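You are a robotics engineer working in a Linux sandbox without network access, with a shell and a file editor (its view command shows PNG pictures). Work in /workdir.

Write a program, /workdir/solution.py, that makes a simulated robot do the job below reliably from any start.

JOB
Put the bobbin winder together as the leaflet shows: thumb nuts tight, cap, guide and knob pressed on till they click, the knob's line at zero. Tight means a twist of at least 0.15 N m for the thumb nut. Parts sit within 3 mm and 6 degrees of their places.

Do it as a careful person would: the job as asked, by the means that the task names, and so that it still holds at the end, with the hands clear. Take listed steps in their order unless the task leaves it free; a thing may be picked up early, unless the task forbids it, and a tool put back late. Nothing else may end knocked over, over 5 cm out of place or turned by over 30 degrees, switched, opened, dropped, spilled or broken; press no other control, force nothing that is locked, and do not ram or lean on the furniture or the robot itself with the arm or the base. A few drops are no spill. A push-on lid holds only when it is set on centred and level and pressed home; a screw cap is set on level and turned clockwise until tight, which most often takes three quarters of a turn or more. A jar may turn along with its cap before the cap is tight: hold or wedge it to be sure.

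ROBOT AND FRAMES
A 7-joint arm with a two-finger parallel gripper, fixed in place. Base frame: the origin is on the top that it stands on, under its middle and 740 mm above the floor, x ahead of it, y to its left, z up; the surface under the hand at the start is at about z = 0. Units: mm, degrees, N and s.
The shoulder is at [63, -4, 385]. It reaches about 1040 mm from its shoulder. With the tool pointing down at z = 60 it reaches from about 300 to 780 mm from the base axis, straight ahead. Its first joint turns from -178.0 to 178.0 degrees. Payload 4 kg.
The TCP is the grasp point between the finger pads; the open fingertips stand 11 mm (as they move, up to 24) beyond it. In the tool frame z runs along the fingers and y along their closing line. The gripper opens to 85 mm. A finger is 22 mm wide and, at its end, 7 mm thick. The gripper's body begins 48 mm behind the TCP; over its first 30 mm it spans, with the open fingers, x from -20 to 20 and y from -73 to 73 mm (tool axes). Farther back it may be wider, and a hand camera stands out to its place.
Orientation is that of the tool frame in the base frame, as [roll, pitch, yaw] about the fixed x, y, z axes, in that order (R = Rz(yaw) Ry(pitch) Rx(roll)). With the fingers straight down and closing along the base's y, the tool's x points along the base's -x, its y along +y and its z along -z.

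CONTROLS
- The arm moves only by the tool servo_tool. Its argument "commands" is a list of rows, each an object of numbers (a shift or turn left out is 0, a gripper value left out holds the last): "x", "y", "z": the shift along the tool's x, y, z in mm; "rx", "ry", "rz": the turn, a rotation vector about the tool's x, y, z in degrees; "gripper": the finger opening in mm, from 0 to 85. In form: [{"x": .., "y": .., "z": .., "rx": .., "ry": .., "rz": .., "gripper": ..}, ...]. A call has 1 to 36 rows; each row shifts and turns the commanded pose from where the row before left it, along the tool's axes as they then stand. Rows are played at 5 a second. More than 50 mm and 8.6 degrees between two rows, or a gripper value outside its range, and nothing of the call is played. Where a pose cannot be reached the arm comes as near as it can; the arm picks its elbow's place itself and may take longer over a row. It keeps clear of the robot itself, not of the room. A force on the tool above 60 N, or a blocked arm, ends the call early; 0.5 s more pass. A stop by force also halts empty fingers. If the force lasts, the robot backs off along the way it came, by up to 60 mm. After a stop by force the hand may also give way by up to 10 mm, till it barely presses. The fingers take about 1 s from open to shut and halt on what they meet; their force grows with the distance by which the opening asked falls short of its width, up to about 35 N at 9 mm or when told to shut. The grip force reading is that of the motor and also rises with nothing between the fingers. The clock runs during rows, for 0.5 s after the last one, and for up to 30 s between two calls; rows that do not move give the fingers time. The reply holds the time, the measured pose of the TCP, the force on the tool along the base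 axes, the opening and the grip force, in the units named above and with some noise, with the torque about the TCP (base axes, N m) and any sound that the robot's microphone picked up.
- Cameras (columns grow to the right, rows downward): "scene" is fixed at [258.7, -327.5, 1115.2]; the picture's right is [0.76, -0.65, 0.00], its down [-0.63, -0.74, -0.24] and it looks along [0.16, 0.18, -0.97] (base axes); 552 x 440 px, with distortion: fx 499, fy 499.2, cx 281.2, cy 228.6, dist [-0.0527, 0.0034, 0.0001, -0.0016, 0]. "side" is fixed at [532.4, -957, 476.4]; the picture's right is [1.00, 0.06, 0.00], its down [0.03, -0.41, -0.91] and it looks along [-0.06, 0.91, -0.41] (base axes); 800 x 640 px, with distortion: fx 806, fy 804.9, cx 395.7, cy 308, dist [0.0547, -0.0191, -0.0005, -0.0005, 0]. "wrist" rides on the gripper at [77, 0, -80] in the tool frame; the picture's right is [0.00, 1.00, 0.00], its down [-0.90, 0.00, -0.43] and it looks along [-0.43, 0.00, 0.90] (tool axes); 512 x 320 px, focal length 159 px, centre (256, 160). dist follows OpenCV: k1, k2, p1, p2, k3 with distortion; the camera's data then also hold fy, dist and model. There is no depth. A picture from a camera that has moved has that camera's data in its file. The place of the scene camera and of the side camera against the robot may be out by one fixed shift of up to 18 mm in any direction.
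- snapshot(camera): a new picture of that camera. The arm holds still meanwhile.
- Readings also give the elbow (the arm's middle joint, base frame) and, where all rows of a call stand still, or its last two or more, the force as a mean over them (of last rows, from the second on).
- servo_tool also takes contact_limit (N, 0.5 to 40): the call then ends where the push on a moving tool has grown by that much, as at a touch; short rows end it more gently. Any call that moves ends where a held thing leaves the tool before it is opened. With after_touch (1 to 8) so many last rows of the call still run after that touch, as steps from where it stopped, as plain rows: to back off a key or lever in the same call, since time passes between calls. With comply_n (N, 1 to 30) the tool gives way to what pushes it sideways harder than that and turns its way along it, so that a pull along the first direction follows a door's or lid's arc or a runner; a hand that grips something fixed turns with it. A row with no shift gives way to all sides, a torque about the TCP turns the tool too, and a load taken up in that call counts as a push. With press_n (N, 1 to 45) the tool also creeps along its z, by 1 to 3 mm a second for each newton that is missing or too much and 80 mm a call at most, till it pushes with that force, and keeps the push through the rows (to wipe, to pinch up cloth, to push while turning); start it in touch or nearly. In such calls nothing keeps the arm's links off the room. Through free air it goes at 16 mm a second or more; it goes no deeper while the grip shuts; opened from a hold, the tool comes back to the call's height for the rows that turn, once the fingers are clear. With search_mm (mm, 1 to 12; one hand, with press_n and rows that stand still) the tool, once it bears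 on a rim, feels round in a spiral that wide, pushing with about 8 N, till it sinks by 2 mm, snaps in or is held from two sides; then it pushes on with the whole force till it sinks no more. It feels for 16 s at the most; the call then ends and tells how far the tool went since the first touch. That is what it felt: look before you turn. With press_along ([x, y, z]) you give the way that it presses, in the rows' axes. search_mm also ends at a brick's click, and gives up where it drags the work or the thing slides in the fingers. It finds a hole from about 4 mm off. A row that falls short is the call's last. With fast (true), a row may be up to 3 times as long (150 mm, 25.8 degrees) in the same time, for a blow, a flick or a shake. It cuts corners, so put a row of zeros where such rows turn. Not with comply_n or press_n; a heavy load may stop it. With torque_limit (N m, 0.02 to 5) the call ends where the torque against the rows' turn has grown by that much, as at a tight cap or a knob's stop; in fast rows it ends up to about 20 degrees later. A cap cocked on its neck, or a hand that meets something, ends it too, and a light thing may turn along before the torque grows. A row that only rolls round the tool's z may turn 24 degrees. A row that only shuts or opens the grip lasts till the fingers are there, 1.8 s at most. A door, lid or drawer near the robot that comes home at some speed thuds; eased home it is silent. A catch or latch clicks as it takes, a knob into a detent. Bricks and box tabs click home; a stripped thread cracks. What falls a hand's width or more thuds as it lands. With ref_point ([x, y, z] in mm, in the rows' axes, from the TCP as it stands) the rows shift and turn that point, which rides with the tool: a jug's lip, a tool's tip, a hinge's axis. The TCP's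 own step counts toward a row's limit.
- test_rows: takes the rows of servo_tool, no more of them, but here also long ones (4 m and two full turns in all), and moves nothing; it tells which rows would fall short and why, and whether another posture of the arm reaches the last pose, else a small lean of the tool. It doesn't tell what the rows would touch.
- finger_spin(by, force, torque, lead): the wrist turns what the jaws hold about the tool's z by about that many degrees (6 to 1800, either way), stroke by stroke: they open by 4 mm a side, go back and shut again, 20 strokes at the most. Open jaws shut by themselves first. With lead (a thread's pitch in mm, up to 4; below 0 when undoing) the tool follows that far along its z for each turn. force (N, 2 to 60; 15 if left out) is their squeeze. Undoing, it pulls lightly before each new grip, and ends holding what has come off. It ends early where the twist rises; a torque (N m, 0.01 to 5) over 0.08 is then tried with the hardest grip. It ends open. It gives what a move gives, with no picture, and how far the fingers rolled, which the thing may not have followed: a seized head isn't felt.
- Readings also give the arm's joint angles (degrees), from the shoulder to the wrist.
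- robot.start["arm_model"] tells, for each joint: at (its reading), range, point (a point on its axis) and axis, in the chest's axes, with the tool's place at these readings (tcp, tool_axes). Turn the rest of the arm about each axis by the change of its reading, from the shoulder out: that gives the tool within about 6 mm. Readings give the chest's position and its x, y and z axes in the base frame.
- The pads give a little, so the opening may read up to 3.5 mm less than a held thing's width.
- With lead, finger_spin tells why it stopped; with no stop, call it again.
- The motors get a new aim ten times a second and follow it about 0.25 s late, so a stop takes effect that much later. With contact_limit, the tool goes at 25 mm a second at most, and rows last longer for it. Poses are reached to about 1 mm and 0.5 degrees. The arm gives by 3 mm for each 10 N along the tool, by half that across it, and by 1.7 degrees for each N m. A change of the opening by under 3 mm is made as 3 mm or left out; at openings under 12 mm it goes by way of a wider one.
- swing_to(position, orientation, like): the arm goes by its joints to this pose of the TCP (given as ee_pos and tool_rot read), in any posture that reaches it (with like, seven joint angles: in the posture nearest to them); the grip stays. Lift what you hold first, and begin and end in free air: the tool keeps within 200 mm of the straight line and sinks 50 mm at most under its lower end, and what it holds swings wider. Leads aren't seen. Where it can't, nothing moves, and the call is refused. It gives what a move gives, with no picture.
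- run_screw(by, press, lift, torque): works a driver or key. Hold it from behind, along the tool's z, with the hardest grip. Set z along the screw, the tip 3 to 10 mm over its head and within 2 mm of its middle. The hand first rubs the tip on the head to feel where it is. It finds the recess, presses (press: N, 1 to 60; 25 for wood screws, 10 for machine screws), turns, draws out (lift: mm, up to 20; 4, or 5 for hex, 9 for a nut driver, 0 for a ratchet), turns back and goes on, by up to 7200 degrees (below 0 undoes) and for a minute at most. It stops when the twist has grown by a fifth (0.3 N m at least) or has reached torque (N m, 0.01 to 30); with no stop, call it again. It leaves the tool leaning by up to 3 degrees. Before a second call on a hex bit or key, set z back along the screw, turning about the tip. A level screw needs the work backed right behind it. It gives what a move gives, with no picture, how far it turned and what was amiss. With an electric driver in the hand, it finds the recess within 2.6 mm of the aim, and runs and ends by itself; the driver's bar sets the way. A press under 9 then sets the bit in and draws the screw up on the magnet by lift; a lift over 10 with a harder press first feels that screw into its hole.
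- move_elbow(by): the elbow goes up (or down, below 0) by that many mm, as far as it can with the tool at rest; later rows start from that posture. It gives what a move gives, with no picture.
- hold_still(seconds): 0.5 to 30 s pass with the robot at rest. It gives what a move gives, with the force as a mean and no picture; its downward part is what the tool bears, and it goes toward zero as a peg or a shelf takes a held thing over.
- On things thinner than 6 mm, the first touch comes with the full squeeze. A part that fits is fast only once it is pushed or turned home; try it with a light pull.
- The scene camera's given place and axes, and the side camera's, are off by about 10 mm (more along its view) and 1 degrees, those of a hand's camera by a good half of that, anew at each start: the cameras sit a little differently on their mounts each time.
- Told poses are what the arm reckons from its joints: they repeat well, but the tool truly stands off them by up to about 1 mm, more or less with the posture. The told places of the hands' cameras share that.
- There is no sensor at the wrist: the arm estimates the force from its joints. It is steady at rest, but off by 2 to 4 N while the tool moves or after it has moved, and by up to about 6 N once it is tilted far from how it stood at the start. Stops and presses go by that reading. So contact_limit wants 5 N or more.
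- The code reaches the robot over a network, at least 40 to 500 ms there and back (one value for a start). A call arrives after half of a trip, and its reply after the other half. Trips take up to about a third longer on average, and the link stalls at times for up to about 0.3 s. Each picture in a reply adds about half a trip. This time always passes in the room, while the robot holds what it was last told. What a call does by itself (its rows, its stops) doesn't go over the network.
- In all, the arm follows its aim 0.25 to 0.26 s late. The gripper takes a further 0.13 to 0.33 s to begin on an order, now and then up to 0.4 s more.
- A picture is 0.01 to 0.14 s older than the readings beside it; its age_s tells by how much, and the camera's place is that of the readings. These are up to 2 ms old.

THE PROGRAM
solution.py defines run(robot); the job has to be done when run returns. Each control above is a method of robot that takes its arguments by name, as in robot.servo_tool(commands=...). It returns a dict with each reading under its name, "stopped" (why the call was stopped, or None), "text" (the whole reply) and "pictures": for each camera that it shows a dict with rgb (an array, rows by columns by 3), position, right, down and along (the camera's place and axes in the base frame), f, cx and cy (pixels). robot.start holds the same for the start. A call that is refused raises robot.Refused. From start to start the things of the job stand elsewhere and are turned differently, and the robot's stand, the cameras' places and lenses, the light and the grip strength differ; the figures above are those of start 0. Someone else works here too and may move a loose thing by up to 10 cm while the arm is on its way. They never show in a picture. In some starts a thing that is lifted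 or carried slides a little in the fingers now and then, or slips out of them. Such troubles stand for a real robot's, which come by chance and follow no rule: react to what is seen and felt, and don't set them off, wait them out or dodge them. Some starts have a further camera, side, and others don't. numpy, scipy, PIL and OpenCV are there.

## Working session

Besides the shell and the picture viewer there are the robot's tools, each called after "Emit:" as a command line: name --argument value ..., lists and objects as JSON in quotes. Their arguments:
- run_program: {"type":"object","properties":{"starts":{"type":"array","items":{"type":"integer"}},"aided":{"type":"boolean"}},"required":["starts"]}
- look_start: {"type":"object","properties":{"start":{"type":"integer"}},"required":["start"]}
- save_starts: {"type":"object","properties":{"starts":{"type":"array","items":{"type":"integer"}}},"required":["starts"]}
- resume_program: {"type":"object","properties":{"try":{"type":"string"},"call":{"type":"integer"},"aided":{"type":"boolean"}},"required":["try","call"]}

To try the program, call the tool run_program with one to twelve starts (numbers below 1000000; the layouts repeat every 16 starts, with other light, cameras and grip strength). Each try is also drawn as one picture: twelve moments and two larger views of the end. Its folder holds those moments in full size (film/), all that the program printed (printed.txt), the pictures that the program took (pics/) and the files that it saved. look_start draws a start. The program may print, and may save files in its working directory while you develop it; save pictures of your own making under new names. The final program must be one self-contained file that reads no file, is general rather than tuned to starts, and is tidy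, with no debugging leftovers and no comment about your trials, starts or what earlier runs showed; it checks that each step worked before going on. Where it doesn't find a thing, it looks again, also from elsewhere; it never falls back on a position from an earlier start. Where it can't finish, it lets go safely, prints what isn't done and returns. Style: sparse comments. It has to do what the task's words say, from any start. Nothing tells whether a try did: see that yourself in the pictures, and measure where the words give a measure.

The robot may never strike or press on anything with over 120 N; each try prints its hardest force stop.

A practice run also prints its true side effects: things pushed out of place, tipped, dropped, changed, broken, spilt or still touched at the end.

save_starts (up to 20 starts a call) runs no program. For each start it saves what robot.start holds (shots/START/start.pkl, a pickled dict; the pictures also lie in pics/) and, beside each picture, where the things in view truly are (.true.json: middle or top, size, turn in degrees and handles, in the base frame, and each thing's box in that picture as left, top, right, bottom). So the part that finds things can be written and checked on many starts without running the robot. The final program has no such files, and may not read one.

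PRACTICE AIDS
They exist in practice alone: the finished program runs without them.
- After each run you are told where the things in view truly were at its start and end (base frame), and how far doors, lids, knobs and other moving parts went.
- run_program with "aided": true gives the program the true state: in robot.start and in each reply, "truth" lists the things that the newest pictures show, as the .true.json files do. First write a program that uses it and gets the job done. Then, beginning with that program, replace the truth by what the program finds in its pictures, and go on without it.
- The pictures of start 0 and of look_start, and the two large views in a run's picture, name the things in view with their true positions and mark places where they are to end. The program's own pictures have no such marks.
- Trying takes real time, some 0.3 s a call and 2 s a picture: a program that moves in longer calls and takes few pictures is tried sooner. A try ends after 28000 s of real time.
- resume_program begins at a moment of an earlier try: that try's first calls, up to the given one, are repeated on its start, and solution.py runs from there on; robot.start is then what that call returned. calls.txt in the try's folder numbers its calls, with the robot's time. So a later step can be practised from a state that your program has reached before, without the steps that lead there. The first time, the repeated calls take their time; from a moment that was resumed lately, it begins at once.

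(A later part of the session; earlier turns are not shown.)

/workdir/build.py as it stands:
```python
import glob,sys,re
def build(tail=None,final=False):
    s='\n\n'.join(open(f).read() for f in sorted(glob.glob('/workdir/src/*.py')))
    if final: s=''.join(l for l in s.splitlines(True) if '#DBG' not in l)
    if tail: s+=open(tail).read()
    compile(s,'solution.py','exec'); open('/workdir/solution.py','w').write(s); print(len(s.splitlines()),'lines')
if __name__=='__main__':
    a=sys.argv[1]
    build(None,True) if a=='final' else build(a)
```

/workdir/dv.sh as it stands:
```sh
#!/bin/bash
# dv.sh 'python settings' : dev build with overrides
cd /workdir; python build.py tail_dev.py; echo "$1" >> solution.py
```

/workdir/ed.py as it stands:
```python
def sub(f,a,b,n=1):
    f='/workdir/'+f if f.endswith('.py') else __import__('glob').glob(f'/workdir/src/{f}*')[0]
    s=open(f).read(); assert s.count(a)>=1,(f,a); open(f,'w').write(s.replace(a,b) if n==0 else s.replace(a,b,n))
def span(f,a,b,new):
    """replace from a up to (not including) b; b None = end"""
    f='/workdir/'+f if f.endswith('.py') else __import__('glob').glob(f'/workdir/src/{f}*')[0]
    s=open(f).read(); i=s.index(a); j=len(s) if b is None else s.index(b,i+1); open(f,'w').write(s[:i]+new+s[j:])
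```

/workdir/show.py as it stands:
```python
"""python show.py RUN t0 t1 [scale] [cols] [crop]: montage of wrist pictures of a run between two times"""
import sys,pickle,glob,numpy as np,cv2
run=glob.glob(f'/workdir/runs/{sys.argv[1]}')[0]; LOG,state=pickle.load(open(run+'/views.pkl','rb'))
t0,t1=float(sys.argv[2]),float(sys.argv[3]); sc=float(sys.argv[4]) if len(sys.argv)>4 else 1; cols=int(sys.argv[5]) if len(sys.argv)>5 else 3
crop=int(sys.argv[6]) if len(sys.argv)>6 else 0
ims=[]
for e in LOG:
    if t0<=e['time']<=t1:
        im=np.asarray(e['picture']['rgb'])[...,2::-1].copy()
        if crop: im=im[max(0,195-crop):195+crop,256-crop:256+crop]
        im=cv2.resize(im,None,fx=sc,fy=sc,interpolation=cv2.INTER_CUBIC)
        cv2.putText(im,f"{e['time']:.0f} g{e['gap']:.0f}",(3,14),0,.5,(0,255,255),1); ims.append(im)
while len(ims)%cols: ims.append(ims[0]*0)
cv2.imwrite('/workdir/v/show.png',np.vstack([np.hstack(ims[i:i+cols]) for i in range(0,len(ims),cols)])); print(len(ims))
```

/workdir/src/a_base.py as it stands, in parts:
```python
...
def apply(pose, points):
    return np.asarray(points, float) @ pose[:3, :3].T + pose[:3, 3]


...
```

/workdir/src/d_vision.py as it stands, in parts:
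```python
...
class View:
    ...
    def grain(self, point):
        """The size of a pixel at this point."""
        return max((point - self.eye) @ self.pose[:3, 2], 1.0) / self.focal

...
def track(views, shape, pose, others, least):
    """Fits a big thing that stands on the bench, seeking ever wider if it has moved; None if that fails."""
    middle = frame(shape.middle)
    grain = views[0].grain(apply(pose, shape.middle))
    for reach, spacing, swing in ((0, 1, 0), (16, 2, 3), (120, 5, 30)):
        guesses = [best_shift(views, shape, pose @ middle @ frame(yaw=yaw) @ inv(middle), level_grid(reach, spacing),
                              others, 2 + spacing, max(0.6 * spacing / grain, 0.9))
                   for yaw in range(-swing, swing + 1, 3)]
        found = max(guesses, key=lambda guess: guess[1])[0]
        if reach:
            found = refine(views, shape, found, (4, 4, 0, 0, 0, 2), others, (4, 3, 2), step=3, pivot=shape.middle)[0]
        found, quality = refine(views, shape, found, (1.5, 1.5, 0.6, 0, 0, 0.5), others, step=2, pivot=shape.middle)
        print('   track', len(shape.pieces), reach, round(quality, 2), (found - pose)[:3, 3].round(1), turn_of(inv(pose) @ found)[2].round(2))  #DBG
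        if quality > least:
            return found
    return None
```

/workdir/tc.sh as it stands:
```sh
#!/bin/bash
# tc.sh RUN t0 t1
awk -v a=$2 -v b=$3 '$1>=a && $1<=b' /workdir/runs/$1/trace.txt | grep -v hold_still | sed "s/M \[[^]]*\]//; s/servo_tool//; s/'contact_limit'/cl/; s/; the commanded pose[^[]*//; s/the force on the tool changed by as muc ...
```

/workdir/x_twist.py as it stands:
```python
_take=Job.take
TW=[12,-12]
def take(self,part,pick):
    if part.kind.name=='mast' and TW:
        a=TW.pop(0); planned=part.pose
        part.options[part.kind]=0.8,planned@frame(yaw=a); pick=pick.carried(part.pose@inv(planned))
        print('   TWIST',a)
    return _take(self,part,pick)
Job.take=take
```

Emit:
resume_program --try "042_start151" --call 775

```text
start 151: the program ran to its end; ended at 1711 s after 65 calls; force stops 0; side effects: none; picture: runs/044_start151/film.png
truly, at the start (base frame, mm): winder housing middle [444.0, 320.0, 58.0], turned -92.0 degrees; tension base middle [558.0, 326.0, 5.0], turned -63.0 degrees; felt washer middle [764.0, 121.0, 26.0], turned -177.0 degrees; tension disc middle [823.0, 124.0, 26.0], turned -177.0 degrees; tension disc middle [704.0, 117.0, 26.0], turned -177.0 degrees; felt washer middle [644.0, 114.0, 26.0], turned -177.0 degrees; tension spring middle [687.0, 26.0, 8.0], turned -47.0 degrees; stop lever middle [2.0, 260.0, 5.0], turned 180.0 degrees; drive collar middle [322.0, 245.0, 5.0], turned 95.0 degrees; empty bobbin middle [283.0, 379.0, 6.0], turned -76.0 degrees; felt pad middle [506.0, 76.0, 5.0], turned -88.0 degrees; cone holder middle [820.0, 328.0, 21.0], turned -102.0 degrees; quilting thread cone middle [607.0, 226.0, 50.0], turned 15.0 degrees; square mast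 middle [873.0, 127.0, 89.0], turned -177.0 degrees; eyelet bar middle [233.0, 145.0, 14.0], turned -135.0 degrees; thumb nut middle [679.0, 265.0, 7.0], turned 179.0 degrees
truly, at the end (base frame, mm): winder housing middle [443.0, 320.0, 58.0], turned -92.0 degrees; tension base middle [407.0, 313.0, 59.0], turned -156.0 degrees; felt washer middle [407.0, 314.0, 74.0], turned 102.0 degrees; tension disc middle [407.0, 314.0, 71.0], turned 72.0 degrees; tension disc middle [407.0, 313.0, 68.0], turned 148.0 degrees; felt washer middle [407.0, 313.0, 65.0], turned 42.0 degrees; tension spring middle [407.0, 314.0, 84.0], turned -169.0 degrees; stop lever middle [454.0, 219.0, 69.0], turned 177.0 degrees; drive collar middle [402.0, 227.0, 59.0], turned 120.0 degrees; empty bobbin middle [402.0, 228.0, 70.0], turned -94.0 degrees; felt pad middle [479.0, 411.0, 59.0], turned -146.0 degrees; quilting thread cone middle [479.0, 410.0, 113.0], turned -78.0 degrees; square mast middle [477.0, 346.0, 129.0], turned -93.0 degrees; eyelet bar middle [477.0, 346.0, 198.0], turned -92.0 degrees; thumb nut middle [475.0, 219.0, 81.0], turned 96.0 degrees; thumb nut middle [407.0, 313.0, 99.0], turned -168.0 degrees
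resume /workdir/runs/042_start151/state_01619.7.pkl 1619.4
left 0 cpu 2
```

```bash
cd /workdir; cut -c1-200 runs/044_start151/log.txt | head -40; ./tc.sh 044_start151 1619 1680 170;  python show.py 044_start151 1620 1665 1 3
```

```text
mast t 1620.5 rack [873. 125.  88.] lean 0.0 tilt 30.0 cost 0.4 
   track 6 0 0.79 [-0.   1.7 -0.4] 0.06
   review {'mast': 0.71} [873.4 126.5  88.5]
   TWIST 12
   near 0.67 [-0.2  0.6 -0. ] 13.5 
   rack [0.76 0.55 0.39 0.36 0.39]
   measure 0.84 [-0.9 -0.  -0.7  0. ] | 0.83 [-1.  -0.  -0.7  0. ]  
   measure 0.78 [-0.6 -0.1 -0.4 -0.3] | 0.8 [-1.  -0.1 -0.8 -0. ]  
   track 20 0 0.88 [0.1 0.  0.1] 0.07
   measure 0.84 [-0.7  0.1 -0.5 -0. ] | 0.86 [-0.9 -0.1 -0.7  0.1]  
   track 20 0 0.91 [-0.3 -0.2 -0. ] 0.18
   enter 0.0  -6.6 off [0.7 0.1] F [0.9, -1.8, 1.1]
   measure 0.86 [-0.5  0.1 -0.4 -0.3] | 0.85 [-1.2 -0.1 -0.9  0.2]  
   down 53.9 want 54.1 [ 0.9  0.7 -0.1] 0.86
   track 20 0 0.8 [ 0.4  0.4 -0. ] -0.09
   on pin 0.81 [-0.2  0.3 -0.4] | 0.93 [ 0.3 -0.3 -0.4] 1.0 True 
   tick [-0.2  0.3 -0.4] 3.3
   tick [-0.2  0.3 -0.4] 3.3
bar t 1665.0 nothing [231. 147.  13.] lean 0.0 tilt -20.0 cost 0.6 
   review {'base': 0.39, 'bar': 0.69} [232.9 144.7  13.1]
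   near 0.6 [ 0.1 -0.  -0.1] -0.2 
   measure 0.63 [-0.  -0.1 -0.  -0.4] | 0.64 [-0.  -0.  -0.2 -0.6]  
   measure 0.66 [-0.1 -0.3 -0.1  0.2] | 0.65 [-0.  -0.3 -0.2  0.1]  
   track 20 0 0.92 [ 1.2 -0.9 -0.2] -0.16
   measure 0.67 [-0.1 -0.2 -0.1  0.3] | 0.66 [-0.  -0.3 -0.2  0.2]  
   track 20 0 0.93 [ 0.1  0.1 -0.2] 0.05
   enter 0.0  -6.0 off [ 0.5 -0. ] F [1.3, -0.8, 1.4]
   measure 0.65 [-0.1 -0.2 -0.1  0. ] | 0.66 [-0.  -0.2 -0.2 -0. ]  
   down 185.0 want 186.1 [ 0.2  0.4 -1. ] 0.65
   track 20 0 0.93 [-0.5 -0.1 -0.1] -0.04
   on pin 0.68 [-0.2 -0.3 -1.8] | 0.69 [-0.3 -0.  -1.5] 1.0 True 
   tick [-0.2 -0.3 -1.8] 0.2
   tick [-0.2 -0.3 -1.8] 0.2
1622.0  1 {} [479.8, 410.4, 210.7] F [2.1, 1.8, 0.7]  gap 37.2 0.1  
1625.1 swing_to 0 {} [826.9, 123.1, 210.3] F [0.7, -2.0, 1.2]  gap 37.2 0.1  [11, 55, 0, 62, 8, 33, -14]
1631.0  16 {cl: 8} [863.0, 123.3, 149.8] F [0.9, -2.7, -0.3]  gap 37.2 0.1  
1633.8  4 {cl: 8} [864.9, 125.2, 145.2] F [1.0, -0.6, 0.2]  gap 37.2 0.0  
1635.4  1 {} [865.1, 124.8, 145.4] F [1.5, -1.4, 0.4]  gap 12.0 42.0  
1637.8  9 {cl: 15} [865.0, 125.6, 177.4] F [2.0, -1.0, -1.5]  gap 12.0 42.0  
1640.7  5 {} [828.0, 114.9, 240.6] F [-0.3, -0.3, -0.2]  gap 12.0 41.3  
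1647.9 swing_to 0 {} [475.6, 338.4, 234.4] F [1.6, -2.4, 0.2]  gap 12.0 42.0  [24, 34, 0, 104, -47, 38, 100]
1650.6  4 {cl: 8} [476.0, 337.7, 218.1] F [0.4, -2.0, 0.2]  gap 12.0 42.4  
1653.4  4 {cl: 8} [474.7, 338.4, 211.5] F [2.0, -1.5, -0.7]  gap 12.0 41.4  
1655.2  6 {cl: 6} [474.7, 337.4, 202.3] F [0.9, -1.8, 1.1]  gap 12.0 41.9  
1656.6  4 {cl: 10} [475.1, 337.3, 189.0] F [1.5, -2.2, 0.5]  gap 12.0 41.9  
1658.2  5 {cl: 6} [475.3, 337.3, 185.6] F [2.8, -1.2, 1.3]  gap 12.0 41.6  
1660.8  1 {} [475.3, 337.2, 185.7] F [2.8, -1.4, 2.2]  gap 22.8 0.0  
1662.4  5 {} [472.7, 299.9, 250.7] F [1.0, -1.5, -0.2]  gap 22.8 0.1  
1666.2  1 {} [473.0, 299.8, 250.5] F [0.8, -1.3, -0.6]  gap 36.7 0.2  
1672.2 swing_to 0 {} [253.3, 169.1, 104.5] F [2.4, -2.0, 0.2]  gap 36.7 0.1  [42, 42, 0, 123, 2, 35, 1]
1677.4  16 {cl: 8} [237.5, 149.0, 37.3] F [2.9, -0.1, 1.8]  gap 36.7 0.1  
1680.0  3 {cl: 8} [236.7, 148.6, 33.8] F [1.2, -0.7, 2.0]  gap 36.7 0.1  
9
```

View /workdir/v/show.png

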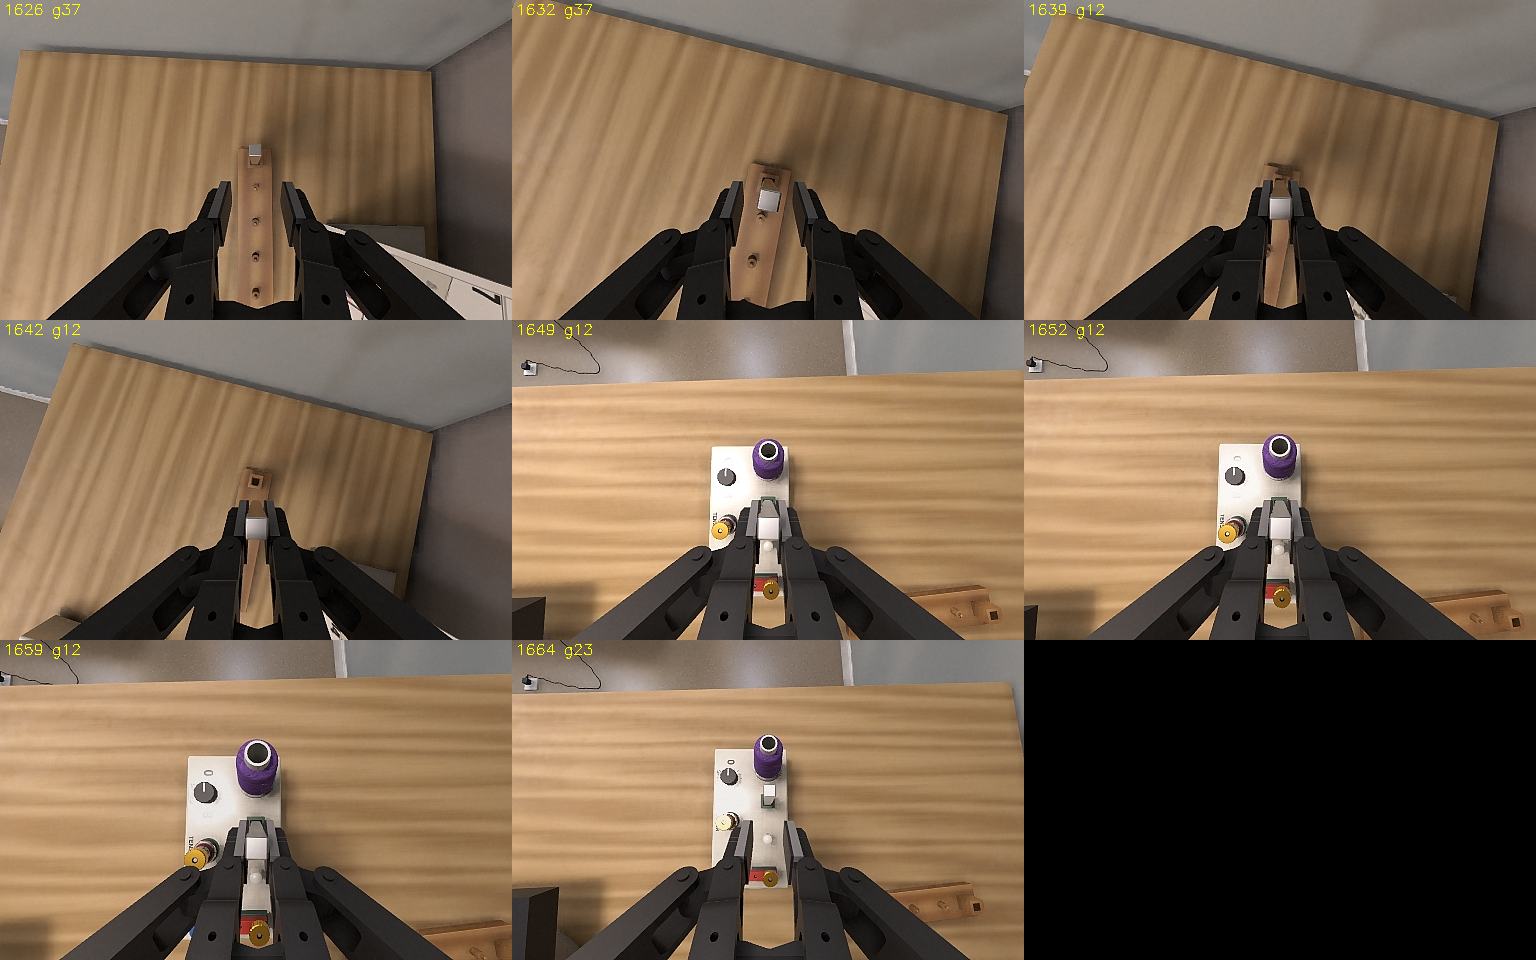

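```bash
cd /workdir; ./dv.sh 'pass'; sed 's/TW=.*/TW=[17]/' x_twist.py >> solution.py
```

```text
2527 lines
```

Emit:
resume_program --try "042_start151" --call 775

```text
start 151: the program ran to its end; ended at 1804 s after 120 calls; force stops 0; side effects: none; picture: runs/045_start151/film.png
truly, at the start (base frame, mm): winder housing middle [444.0, 320.0, 58.0], turned -92.0 degrees; tension base middle [558.0, 326.0, 5.0], turned -63.0 degrees; felt washer middle [764.0, 121.0, 26.0], turned -177.0 degrees; tension disc middle [823.0, 124.0, 26.0], turned -177.0 degrees; tension disc middle [704.0, 117.0, 26.0], turned -177.0 degrees; felt washer middle [644.0, 114.0, 26.0], turned -177.0 degrees; tension spring middle [687.0, 26.0, 8.0], turned -47.0 degrees; stop lever middle [2.0, 260.0, 5.0], turned 180.0 degrees; drive collar middle [322.0, 245.0, 5.0], turned 95.0 degrees; empty bobbin middle [283.0, 379.0, 6.0], turned -76.0 degrees; felt pad middle [506.0, 76.0, 5.0], turned -88.0 degrees; cone holder middle [820.0, 328.0, 21.0], turned -102.0 degrees; quilting thread cone middle [607.0, 226.0, 50.0], turned 15.0 degrees; square mast middle [873.0, 127.0, 89.0], turned -177.0 degrees; eyelet bar middle [233.0, 145.0, 14.0], turned -135.0 degrees; thumb nut middle [679.0, 265.0, 7.0], turned 179.0 degrees
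truly, at the end (base frame, mm): winder housing middle [443.0, 320.0, 58.0], turned -92.0 degrees; tension base middle [407.0, 313.0, 59.0], turned -156.0 degrees; felt washer middle [407.0, 314.0, 74.0], turned 102.0 degrees; tension disc middle [407.0, 314.0, 71.0], turned 72.0 degrees; tension disc middle [407.0, 313.0, 68.0], turned 148.0 degrees; felt washer middle [407.0, 313.0, 65.0], turned 42.0 degrees; tension spring middle [407.0, 314.0, 84.0], turned -169.0 degrees; stop lever middle [454.0, 219.0, 69.0], turned 177.0 degrees; drive collar middle [402.0, 227.0, 59.0], turned 120.0 degrees; empty bobbin middle [402.0, 228.0, 70.0], turned -94.0 degrees; felt pad middle [479.0, 411.0, 59.0], turned -146.0 degrees; quilting thread cone middle [479.0, 410.0, 113.0], turned -78.0 degrees; square mast middle [477.0, 345.0, 129.0], turned 87.0 degrees; eyelet bar middle [477.0, 345.0, 198.0], turned -93.0 degrees; thumb nut middle [475.0, 219.0, 81.0], turned 96.0 degrees; thumb nut middle [407.0, 313.0, 99.0], turned -168.0 degrees
resume /workdir/runs/042_start151/state_01619.7.pkl 1619.4
left 0 cpu 3
```

```bash
cd /workdir; cut -c1-200 runs/045_start151/log.txt | head -40; ./tc.sh 045_start151 1619 1690 170;  python show.py 045_start151 1620 1685 1 3
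```

```text
mast t 1620.5 rack [873. 125.  88.] lean 0.0 tilt 30.0 cost 0.4 
   track 6 0 0.77 [ 0.   2.  -0.4] -0.01
   review {'mast': 0.79} [874.3 126.3  88.4]
   TWIST 17
   near 0.72 [-1.2  0.9 -0. ] 13.4 
   rack [0.45 0.41 0.49 0.78 0.78]
   TROUBLE 1644.8 the rack came up with the part
mast t 1646.7 rack [874. 126.  88.] lean 0.0 tilt -30.0 cost 1.2 
   track 6 0 0.3 [-0.3 -0.6 -0. ] 0.03
   track 6 16 0.35 [ 3.2 -0.4 -0. ] -3.38
   review {'mast': 0.2} [879.  126.3  88.4]
   near 0.59 [ 4.4 -0.1 -0.7] 12.7 
   rack [0.31 0.32 0.41 0.55 0.43]
   TROUBLE 1675.9 the rack came up with the part
mast t 1677.9 rack [879. 126.  88.] lean 0.0 tilt 60.0 cost 1.5 
   track 6 0 0.52 [-1.6 -1.9 -0.1] -0.04
   review {'mast': 0.25} [877.7 123.6  88.4]
   near 0.61 [-0.6  0.7 -0. ] 13.4 
   rack [0.32 0.3  0.43 0.55 0.78]
   TROUBLE 1706.2 the rack came up with the part
mast t 1708.1 rack [878. 124.  88.] lean 0.0 tilt 30.0 cost 2.6 
   track 6 0 0.39 [-1.7 -0.5  0. ] 0.07
   review {'mast': 0.8} [874.8 124.   88.4]
   near 0.56 [-0.1 -0.2 -0.1] 13.3 
   rack [0.79 0.76 0.43 0.53 0.51]
   measure 0.75 [-0.9 -0.7 -0.6 -0.6] | 0.89 [-2.4 -0.3 -1.7  0.2]  
   measure 0.61 [-0.1  0.2 -0.  -0.1] | 0.92 [ -8.9  -0.3  -6.4 -15.9]  
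   track 20 0 0.85 [ 1.6 -0.2 -0.4] -0.14
   measure 0.69 [-1.3  0.  -1.  -0.6] | 0.86 [-2.4 -0.3 -1.7 -0. ]  
   track 20 0 0.85 [-0.2 -0.2 -1. ] 0.04
   enter 0.0  -6.1 off [-0.6 -0.5] F [2.7, -0.6, 0.1]
   measure 0.76 [-1.   0.5 -0.7  0. ] | 0.88 [-2.5 -0.4 -1.8 -0.1]  
   down 54.3 want 54.6 [ 1.2 -1.3  0.3] 0.76
   track 20 0 0.88 [-0.5  0.3 -0.7] 0.05
   on pin 0.87 [ 0.9  0.1 -0. ] | 0.86 [1.5 0.4 5.3] 1.0 True 
   tick [ 0.9  0.1 -0. ] 1.2
   tick [ 0.9  0.1 -0. ] 1.2
bar t 1753.8 nothing [231. 147.  13.] lean 0.0 tilt -20.0 cost 0.6 
   review {'base': 0.31, 'bar': 0.73} [232.8 144.7  13. ]
   near 0.68 [ 0.1 -0.1  0. ] -0.3 
1622.0  1 {} [479.8, 410.4, 210.7] F [2.1, 1.8, 0.7]  gap 37.2 0.1  
1624.5 swing_to 0 {} [827.1, 122.3, 210.4] F [0.5, -2.1, 0.9]  gap 37.2 0.1  [11, 55, 0, 62, 8, 33, -14]
1629.9  17 {cl: 8} [864.0, 123.7, 148.5] F [2.3, -0.4, 1.4]  gap 37.2 0.0  
1632.4  3 {cl: 8} [864.7, 123.9, 145.1] F [0.0, -1.8, 0.7]  gap 37.2 0.0  
1634.0  1 {} [864.8, 123.9, 145.4] F [0.5, -1.6, 0.6]  gap 12.5 41.8  
1636.5  9 {cl: 15} [865.4, 123.8, 178.2] F [-0.1, -1.3, -1.9]  gap 12.0 42.5  
1641.8  17 {cl: 8} [864.5, 123.7, 145.2] F [0.3, -0.3, 0.7]  gap 12.0 41.9  
1643.0  1 {} [864.5, 123.7, 145.2] F [0.3, -0.4, 1.0]  gap 36.7 0.0  
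1644.8  5 {} [829.4, 110.8, 210.8] F [1.2, -0.7, 0.2]  gap 36.7 0.0  
1645.6  1 {} [829.4, 111.0, 210.5] F [1.2, -0.7, 0.1]  gap 36.7 0.1  
1647.6  1 {} [829.4, 111.0, 210.5] F [1.2, -0.6, 0.1]  gap 36.7 0.2  
1655.2 swing_to 0 {} [827.7, 124.9, 210.5] F [0.7, -2.5, -0.3]  gap 36.7 0.0  [-2, 59, -30, 62, 47, 40, 143]
1660.4  16 {cl: 8} [868.4, 126.7, 148.8] F [0.5, -1.2, 0.6]  gap 36.7 0.1  
1663.5  6 {cl: 8} [875.3, 125.7, 144.2] F [0.3, -1.1, 0.4]  gap 36.7 0.1  
1665.1  1 {} [875.3, 126.2, 144.2] F [0.0, -0.5, 1.5]  gap 12.5 41.5  
1667.5  9 {cl: 15} [875.8, 126.0, 177.2] F [1.0, -2.3, -2.4]  gap 12.5 41.3  
1672.9  17 {cl: 8} [874.6, 126.0, 144.7] F [1.2, -0.5, -0.2]  gap 12.0 41.8  
1674.3  1 {} [874.5, 126.0, 144.6] F [1.3, -0.5, 0.3]  gap 36.7 0.1  
1675.9  5 {} [837.1, 126.6, 210.4] F [1.8, -2.2, 0.0]  gap 36.7 0.1  
1676.7  1 {} [836.6, 126.8, 209.5] F [0.9, -2.0, -1.3]  gap 36.7 0.0  
1678.8  1 {} [836.7, 126.7, 209.6] F [1.0, -2.0, -1.4]  gap 36.7 0.1  
1683.0 swing_to 0 {} [802.6, 251.6, 161.3] F [1.0, -1.2, 0.5]  gap 36.7 0.0  [8, 59, -14, 77, 11, 4, 77]
1686.9 swing_to 0 {} [804.6, 127.9, 177.8] F [-0.6, -2.1, -0.3]  gap 36.7 0.0  [16, 57, 1, 96, -25, -35, 12]
6
```

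View /workdir/v/show.png

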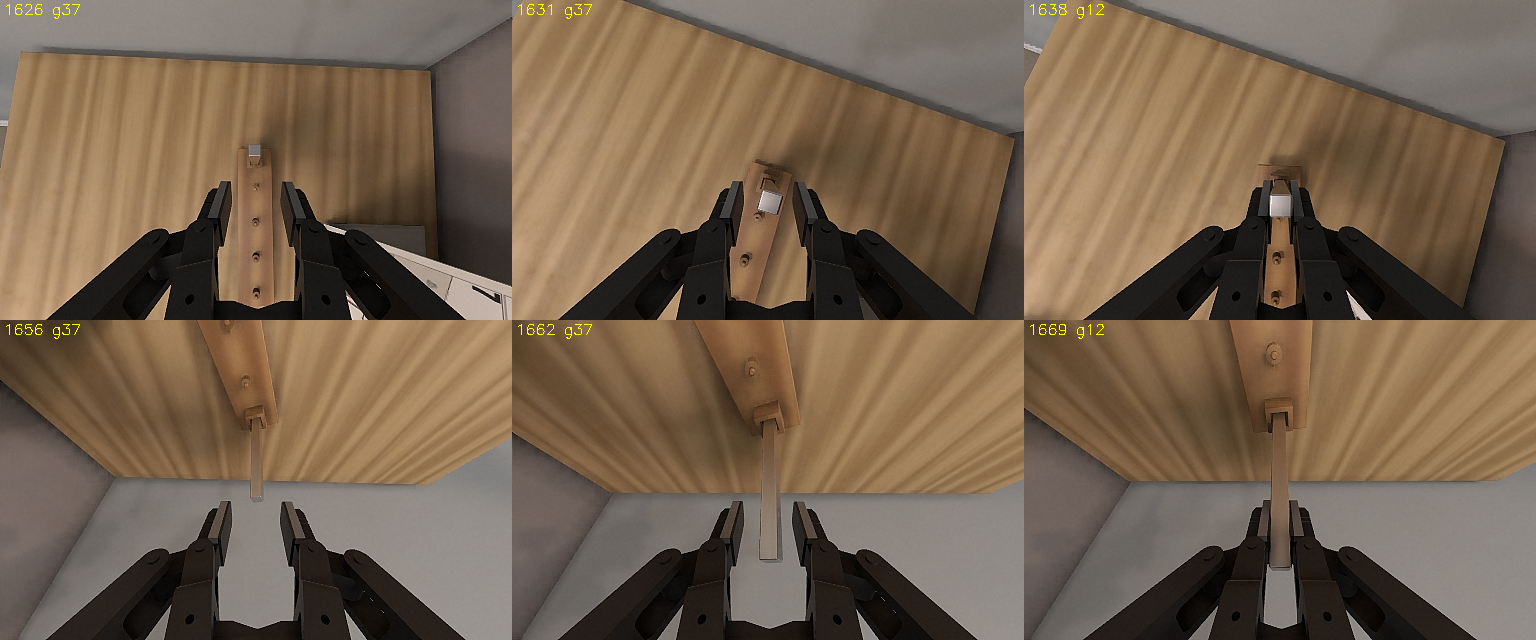

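```bash
cd /workdir; grep -h "track 6 " runs/03[56]_*/log.txt runs/04[12]_*/log.txt runs/02[78]_*/log.txt | awk '{print $3, $4}' | sort -k1,1n -k2,2n | awk '{a[$1]=a[$1]" "$2} END{for(k in a) print k":"a[k]}' | cut -c1-1500; echo; grep -h "track 20 " runs/03[56]_*/log.txt runs/04[12]_*/log.txt runs/02[78]_*/log.txt | awk '{print $3, $4}' | sort -k1,1n -k2,2n | awk '{a[$1]=a[$1]" "$2} END{for(k in a) print k":"a[k]}' | cut -c1-400; grep -n "track 6 " runs/027_start102/log.txt; grep -l "track 6 1" runs/*/log.txt;  grep -l "track 20 1" runs/*/log.txt
```

```text
0: 0.02 0.03 0.04 0.04 0.04 0.05 0.07 0.08 0.12 0.36 0.41 0.45 0.46 0.46 0.47 0.49 0.5 0.51 0.52 0.52 0.52 0.52 0.53 0.53 0.53 0.53 0.53 0.53 0.53 0.54 0.54 0.55 0.55 0.55 0.55 0.56 0.56 0.56 0.56 0.56 0.57 0.57 0.57 0.58 0.58 0.59 0.59 0.59 0.59 0.59 0.59 0.6 0.61 0.61 0.61 0.61 0.61 0.61 0.61 0.61 0.61 0.62 0.62 0.62 0.62 0.62 0.62 0.62 0.62 0.62 0.63 0.63 0.63 0.63 0.63 0.63 0.63 0.63 0.63 0.63 0.63 0.64 0.64 0.64 0.64 0.64 0.64 0.64 0.64 0.64 0.64 0.65 0.65 0.65 0.65 0.65 0.65 0.65 0.65 0.65 0.65 0.65 0.65 0.65 0.65 0.65 0.65 0.65 0.65 0.66 0.66 0.66 0.66 0.66 0.66 0.66 0.66 0.66 0.66 0.66 0.67 0.67 0.67 0.67 0.67 0.67 0.67 0.67 0.67 0.67 0.67 0.67 0.67 0.68 0.68 0.68 0.68 0.68 0.68 0.68 0.68 0.68 0.68 0.69 0.69 0.69 0.69 0.69 0.69 0.69 0.69 0.69 0.69 0.69 0.7 0.7 0.7 0.7 0.7 0.7 0.7 0.7 0.7 0.7 0.7 0.7 0.7 0.7 0.7 0.7 0.7 0.7 0.71 0.71 0.71 0.71 0.71 0.71 0.71 0.71 0.71 0.71 0.71 0.71 0.71 0.72 0.72 0.72 0.72 0.72 0.72 0.72 0.72 0.72 0.72 0.72 0.72 0.72 0.72 0.72 0.72 0.72 0.72 0.72 0.72 0.73 0.73 0.73 0.73 0.73 0.73 0.73 0.73 0.74 0.74 0.74 0.74 0.74 0.74 0.74 0.74 0.74 0.74 0.74 0.74 0.74 0.74 0.74 0.75 0.75 0.75 0.75 0.75 0.75 0.75 0.75 0.75 0.75 0.75 0.75 0.75 0.76 0.76 0.76 0.76 0.76 0.76 0.76 0.76 0.76 0.77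 0.77 0.77 0.78 0.78 0.78 0.78 0.78 0.79 0.79 0.79 0.79 0.79 0.79 0.79 0.8 0.8 0.8 0.81
16: 0.08 0.1 0.1 0.11 0.11 0.13 0.14 0.17 0.18
120: 0.07 0.13 0.15 0.17 0.21 0.21 0.21 0.29 0.71

0: 0.56 0.57 0.57 0.57 0.57 0.58 0.58 0.6 0.6 0.61 0.61 0.62 0.62 0.62 0.62 0.63 0.63 0.63 0.64 0.64 0.64 0.65 0.65 0.65 0.65 0.65 0.66 0.66 0.66 0.66 0.66 0.66 0.67 0.67 0.67 0.67 0.67 0.67 0.67 0.67 0.68 0.68 0.68 0.68 0.68 0.68 0.68 0.68 0.68 0.69 0.69 0.69 0.69 0.69 0.69 0.69 0.69 0.69 0.69 0.69 0.69 0.69 0.69 0.7 0.7 0.7 0.7 0.7 0.7 0.7 0.7 0.7 0.7 0.7 0.7 0.71 0.71 0.71 0.71 0.71 0.71 0.71 0
31:   track 6 0 0.65 [-0.8 -0.8  0.8] 0.2
46:   track 6 0 0.65 [-0.6  0.9  0.2] -0.06
61:   track 6 0 0.71 [ 0.3  0.7 -0.4] -0.05
80:   track 6 0 0.59 [ 0.4 -0.9  0.2] 0.04
295:   track 6 0 0.12 [1.2 1.2 0. ] -0.11
296:   track 6 16 0.18 [10.2 -2.1  0. ] 4.86
297:   track 6 120 0.71 [61.1  2.8 -0. ] -8.64
300:   track 6 0 0.65 [-0.2 -0.7  0.1] -0.15
runs/022_start4/log.txt
runs/023_start13/log.txt
runs/027_start102/log.txt
runs/036_start124/log.txt
runs/045_start151/log.txt
runs/016_start7/log.txt
```

```bash
cd /workdir; python - <<'E'
from ed import *
sub('d',"""    grain = views[0].grain(apply(pose, shape.middle))
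    for reach, spacing""","""    grain, best = views[0].grain(apply(pose, shape.middle)), None
    for reach, spacing""")
sub('d',"""        if quality > least:
            return found
    return None""","""        if quality > least:
            best, least = found, quality + 0.1
            if quality > 0.55:
                break
    return best""")
E
./dv.sh 'pass'
```

```text
2529 lines
```

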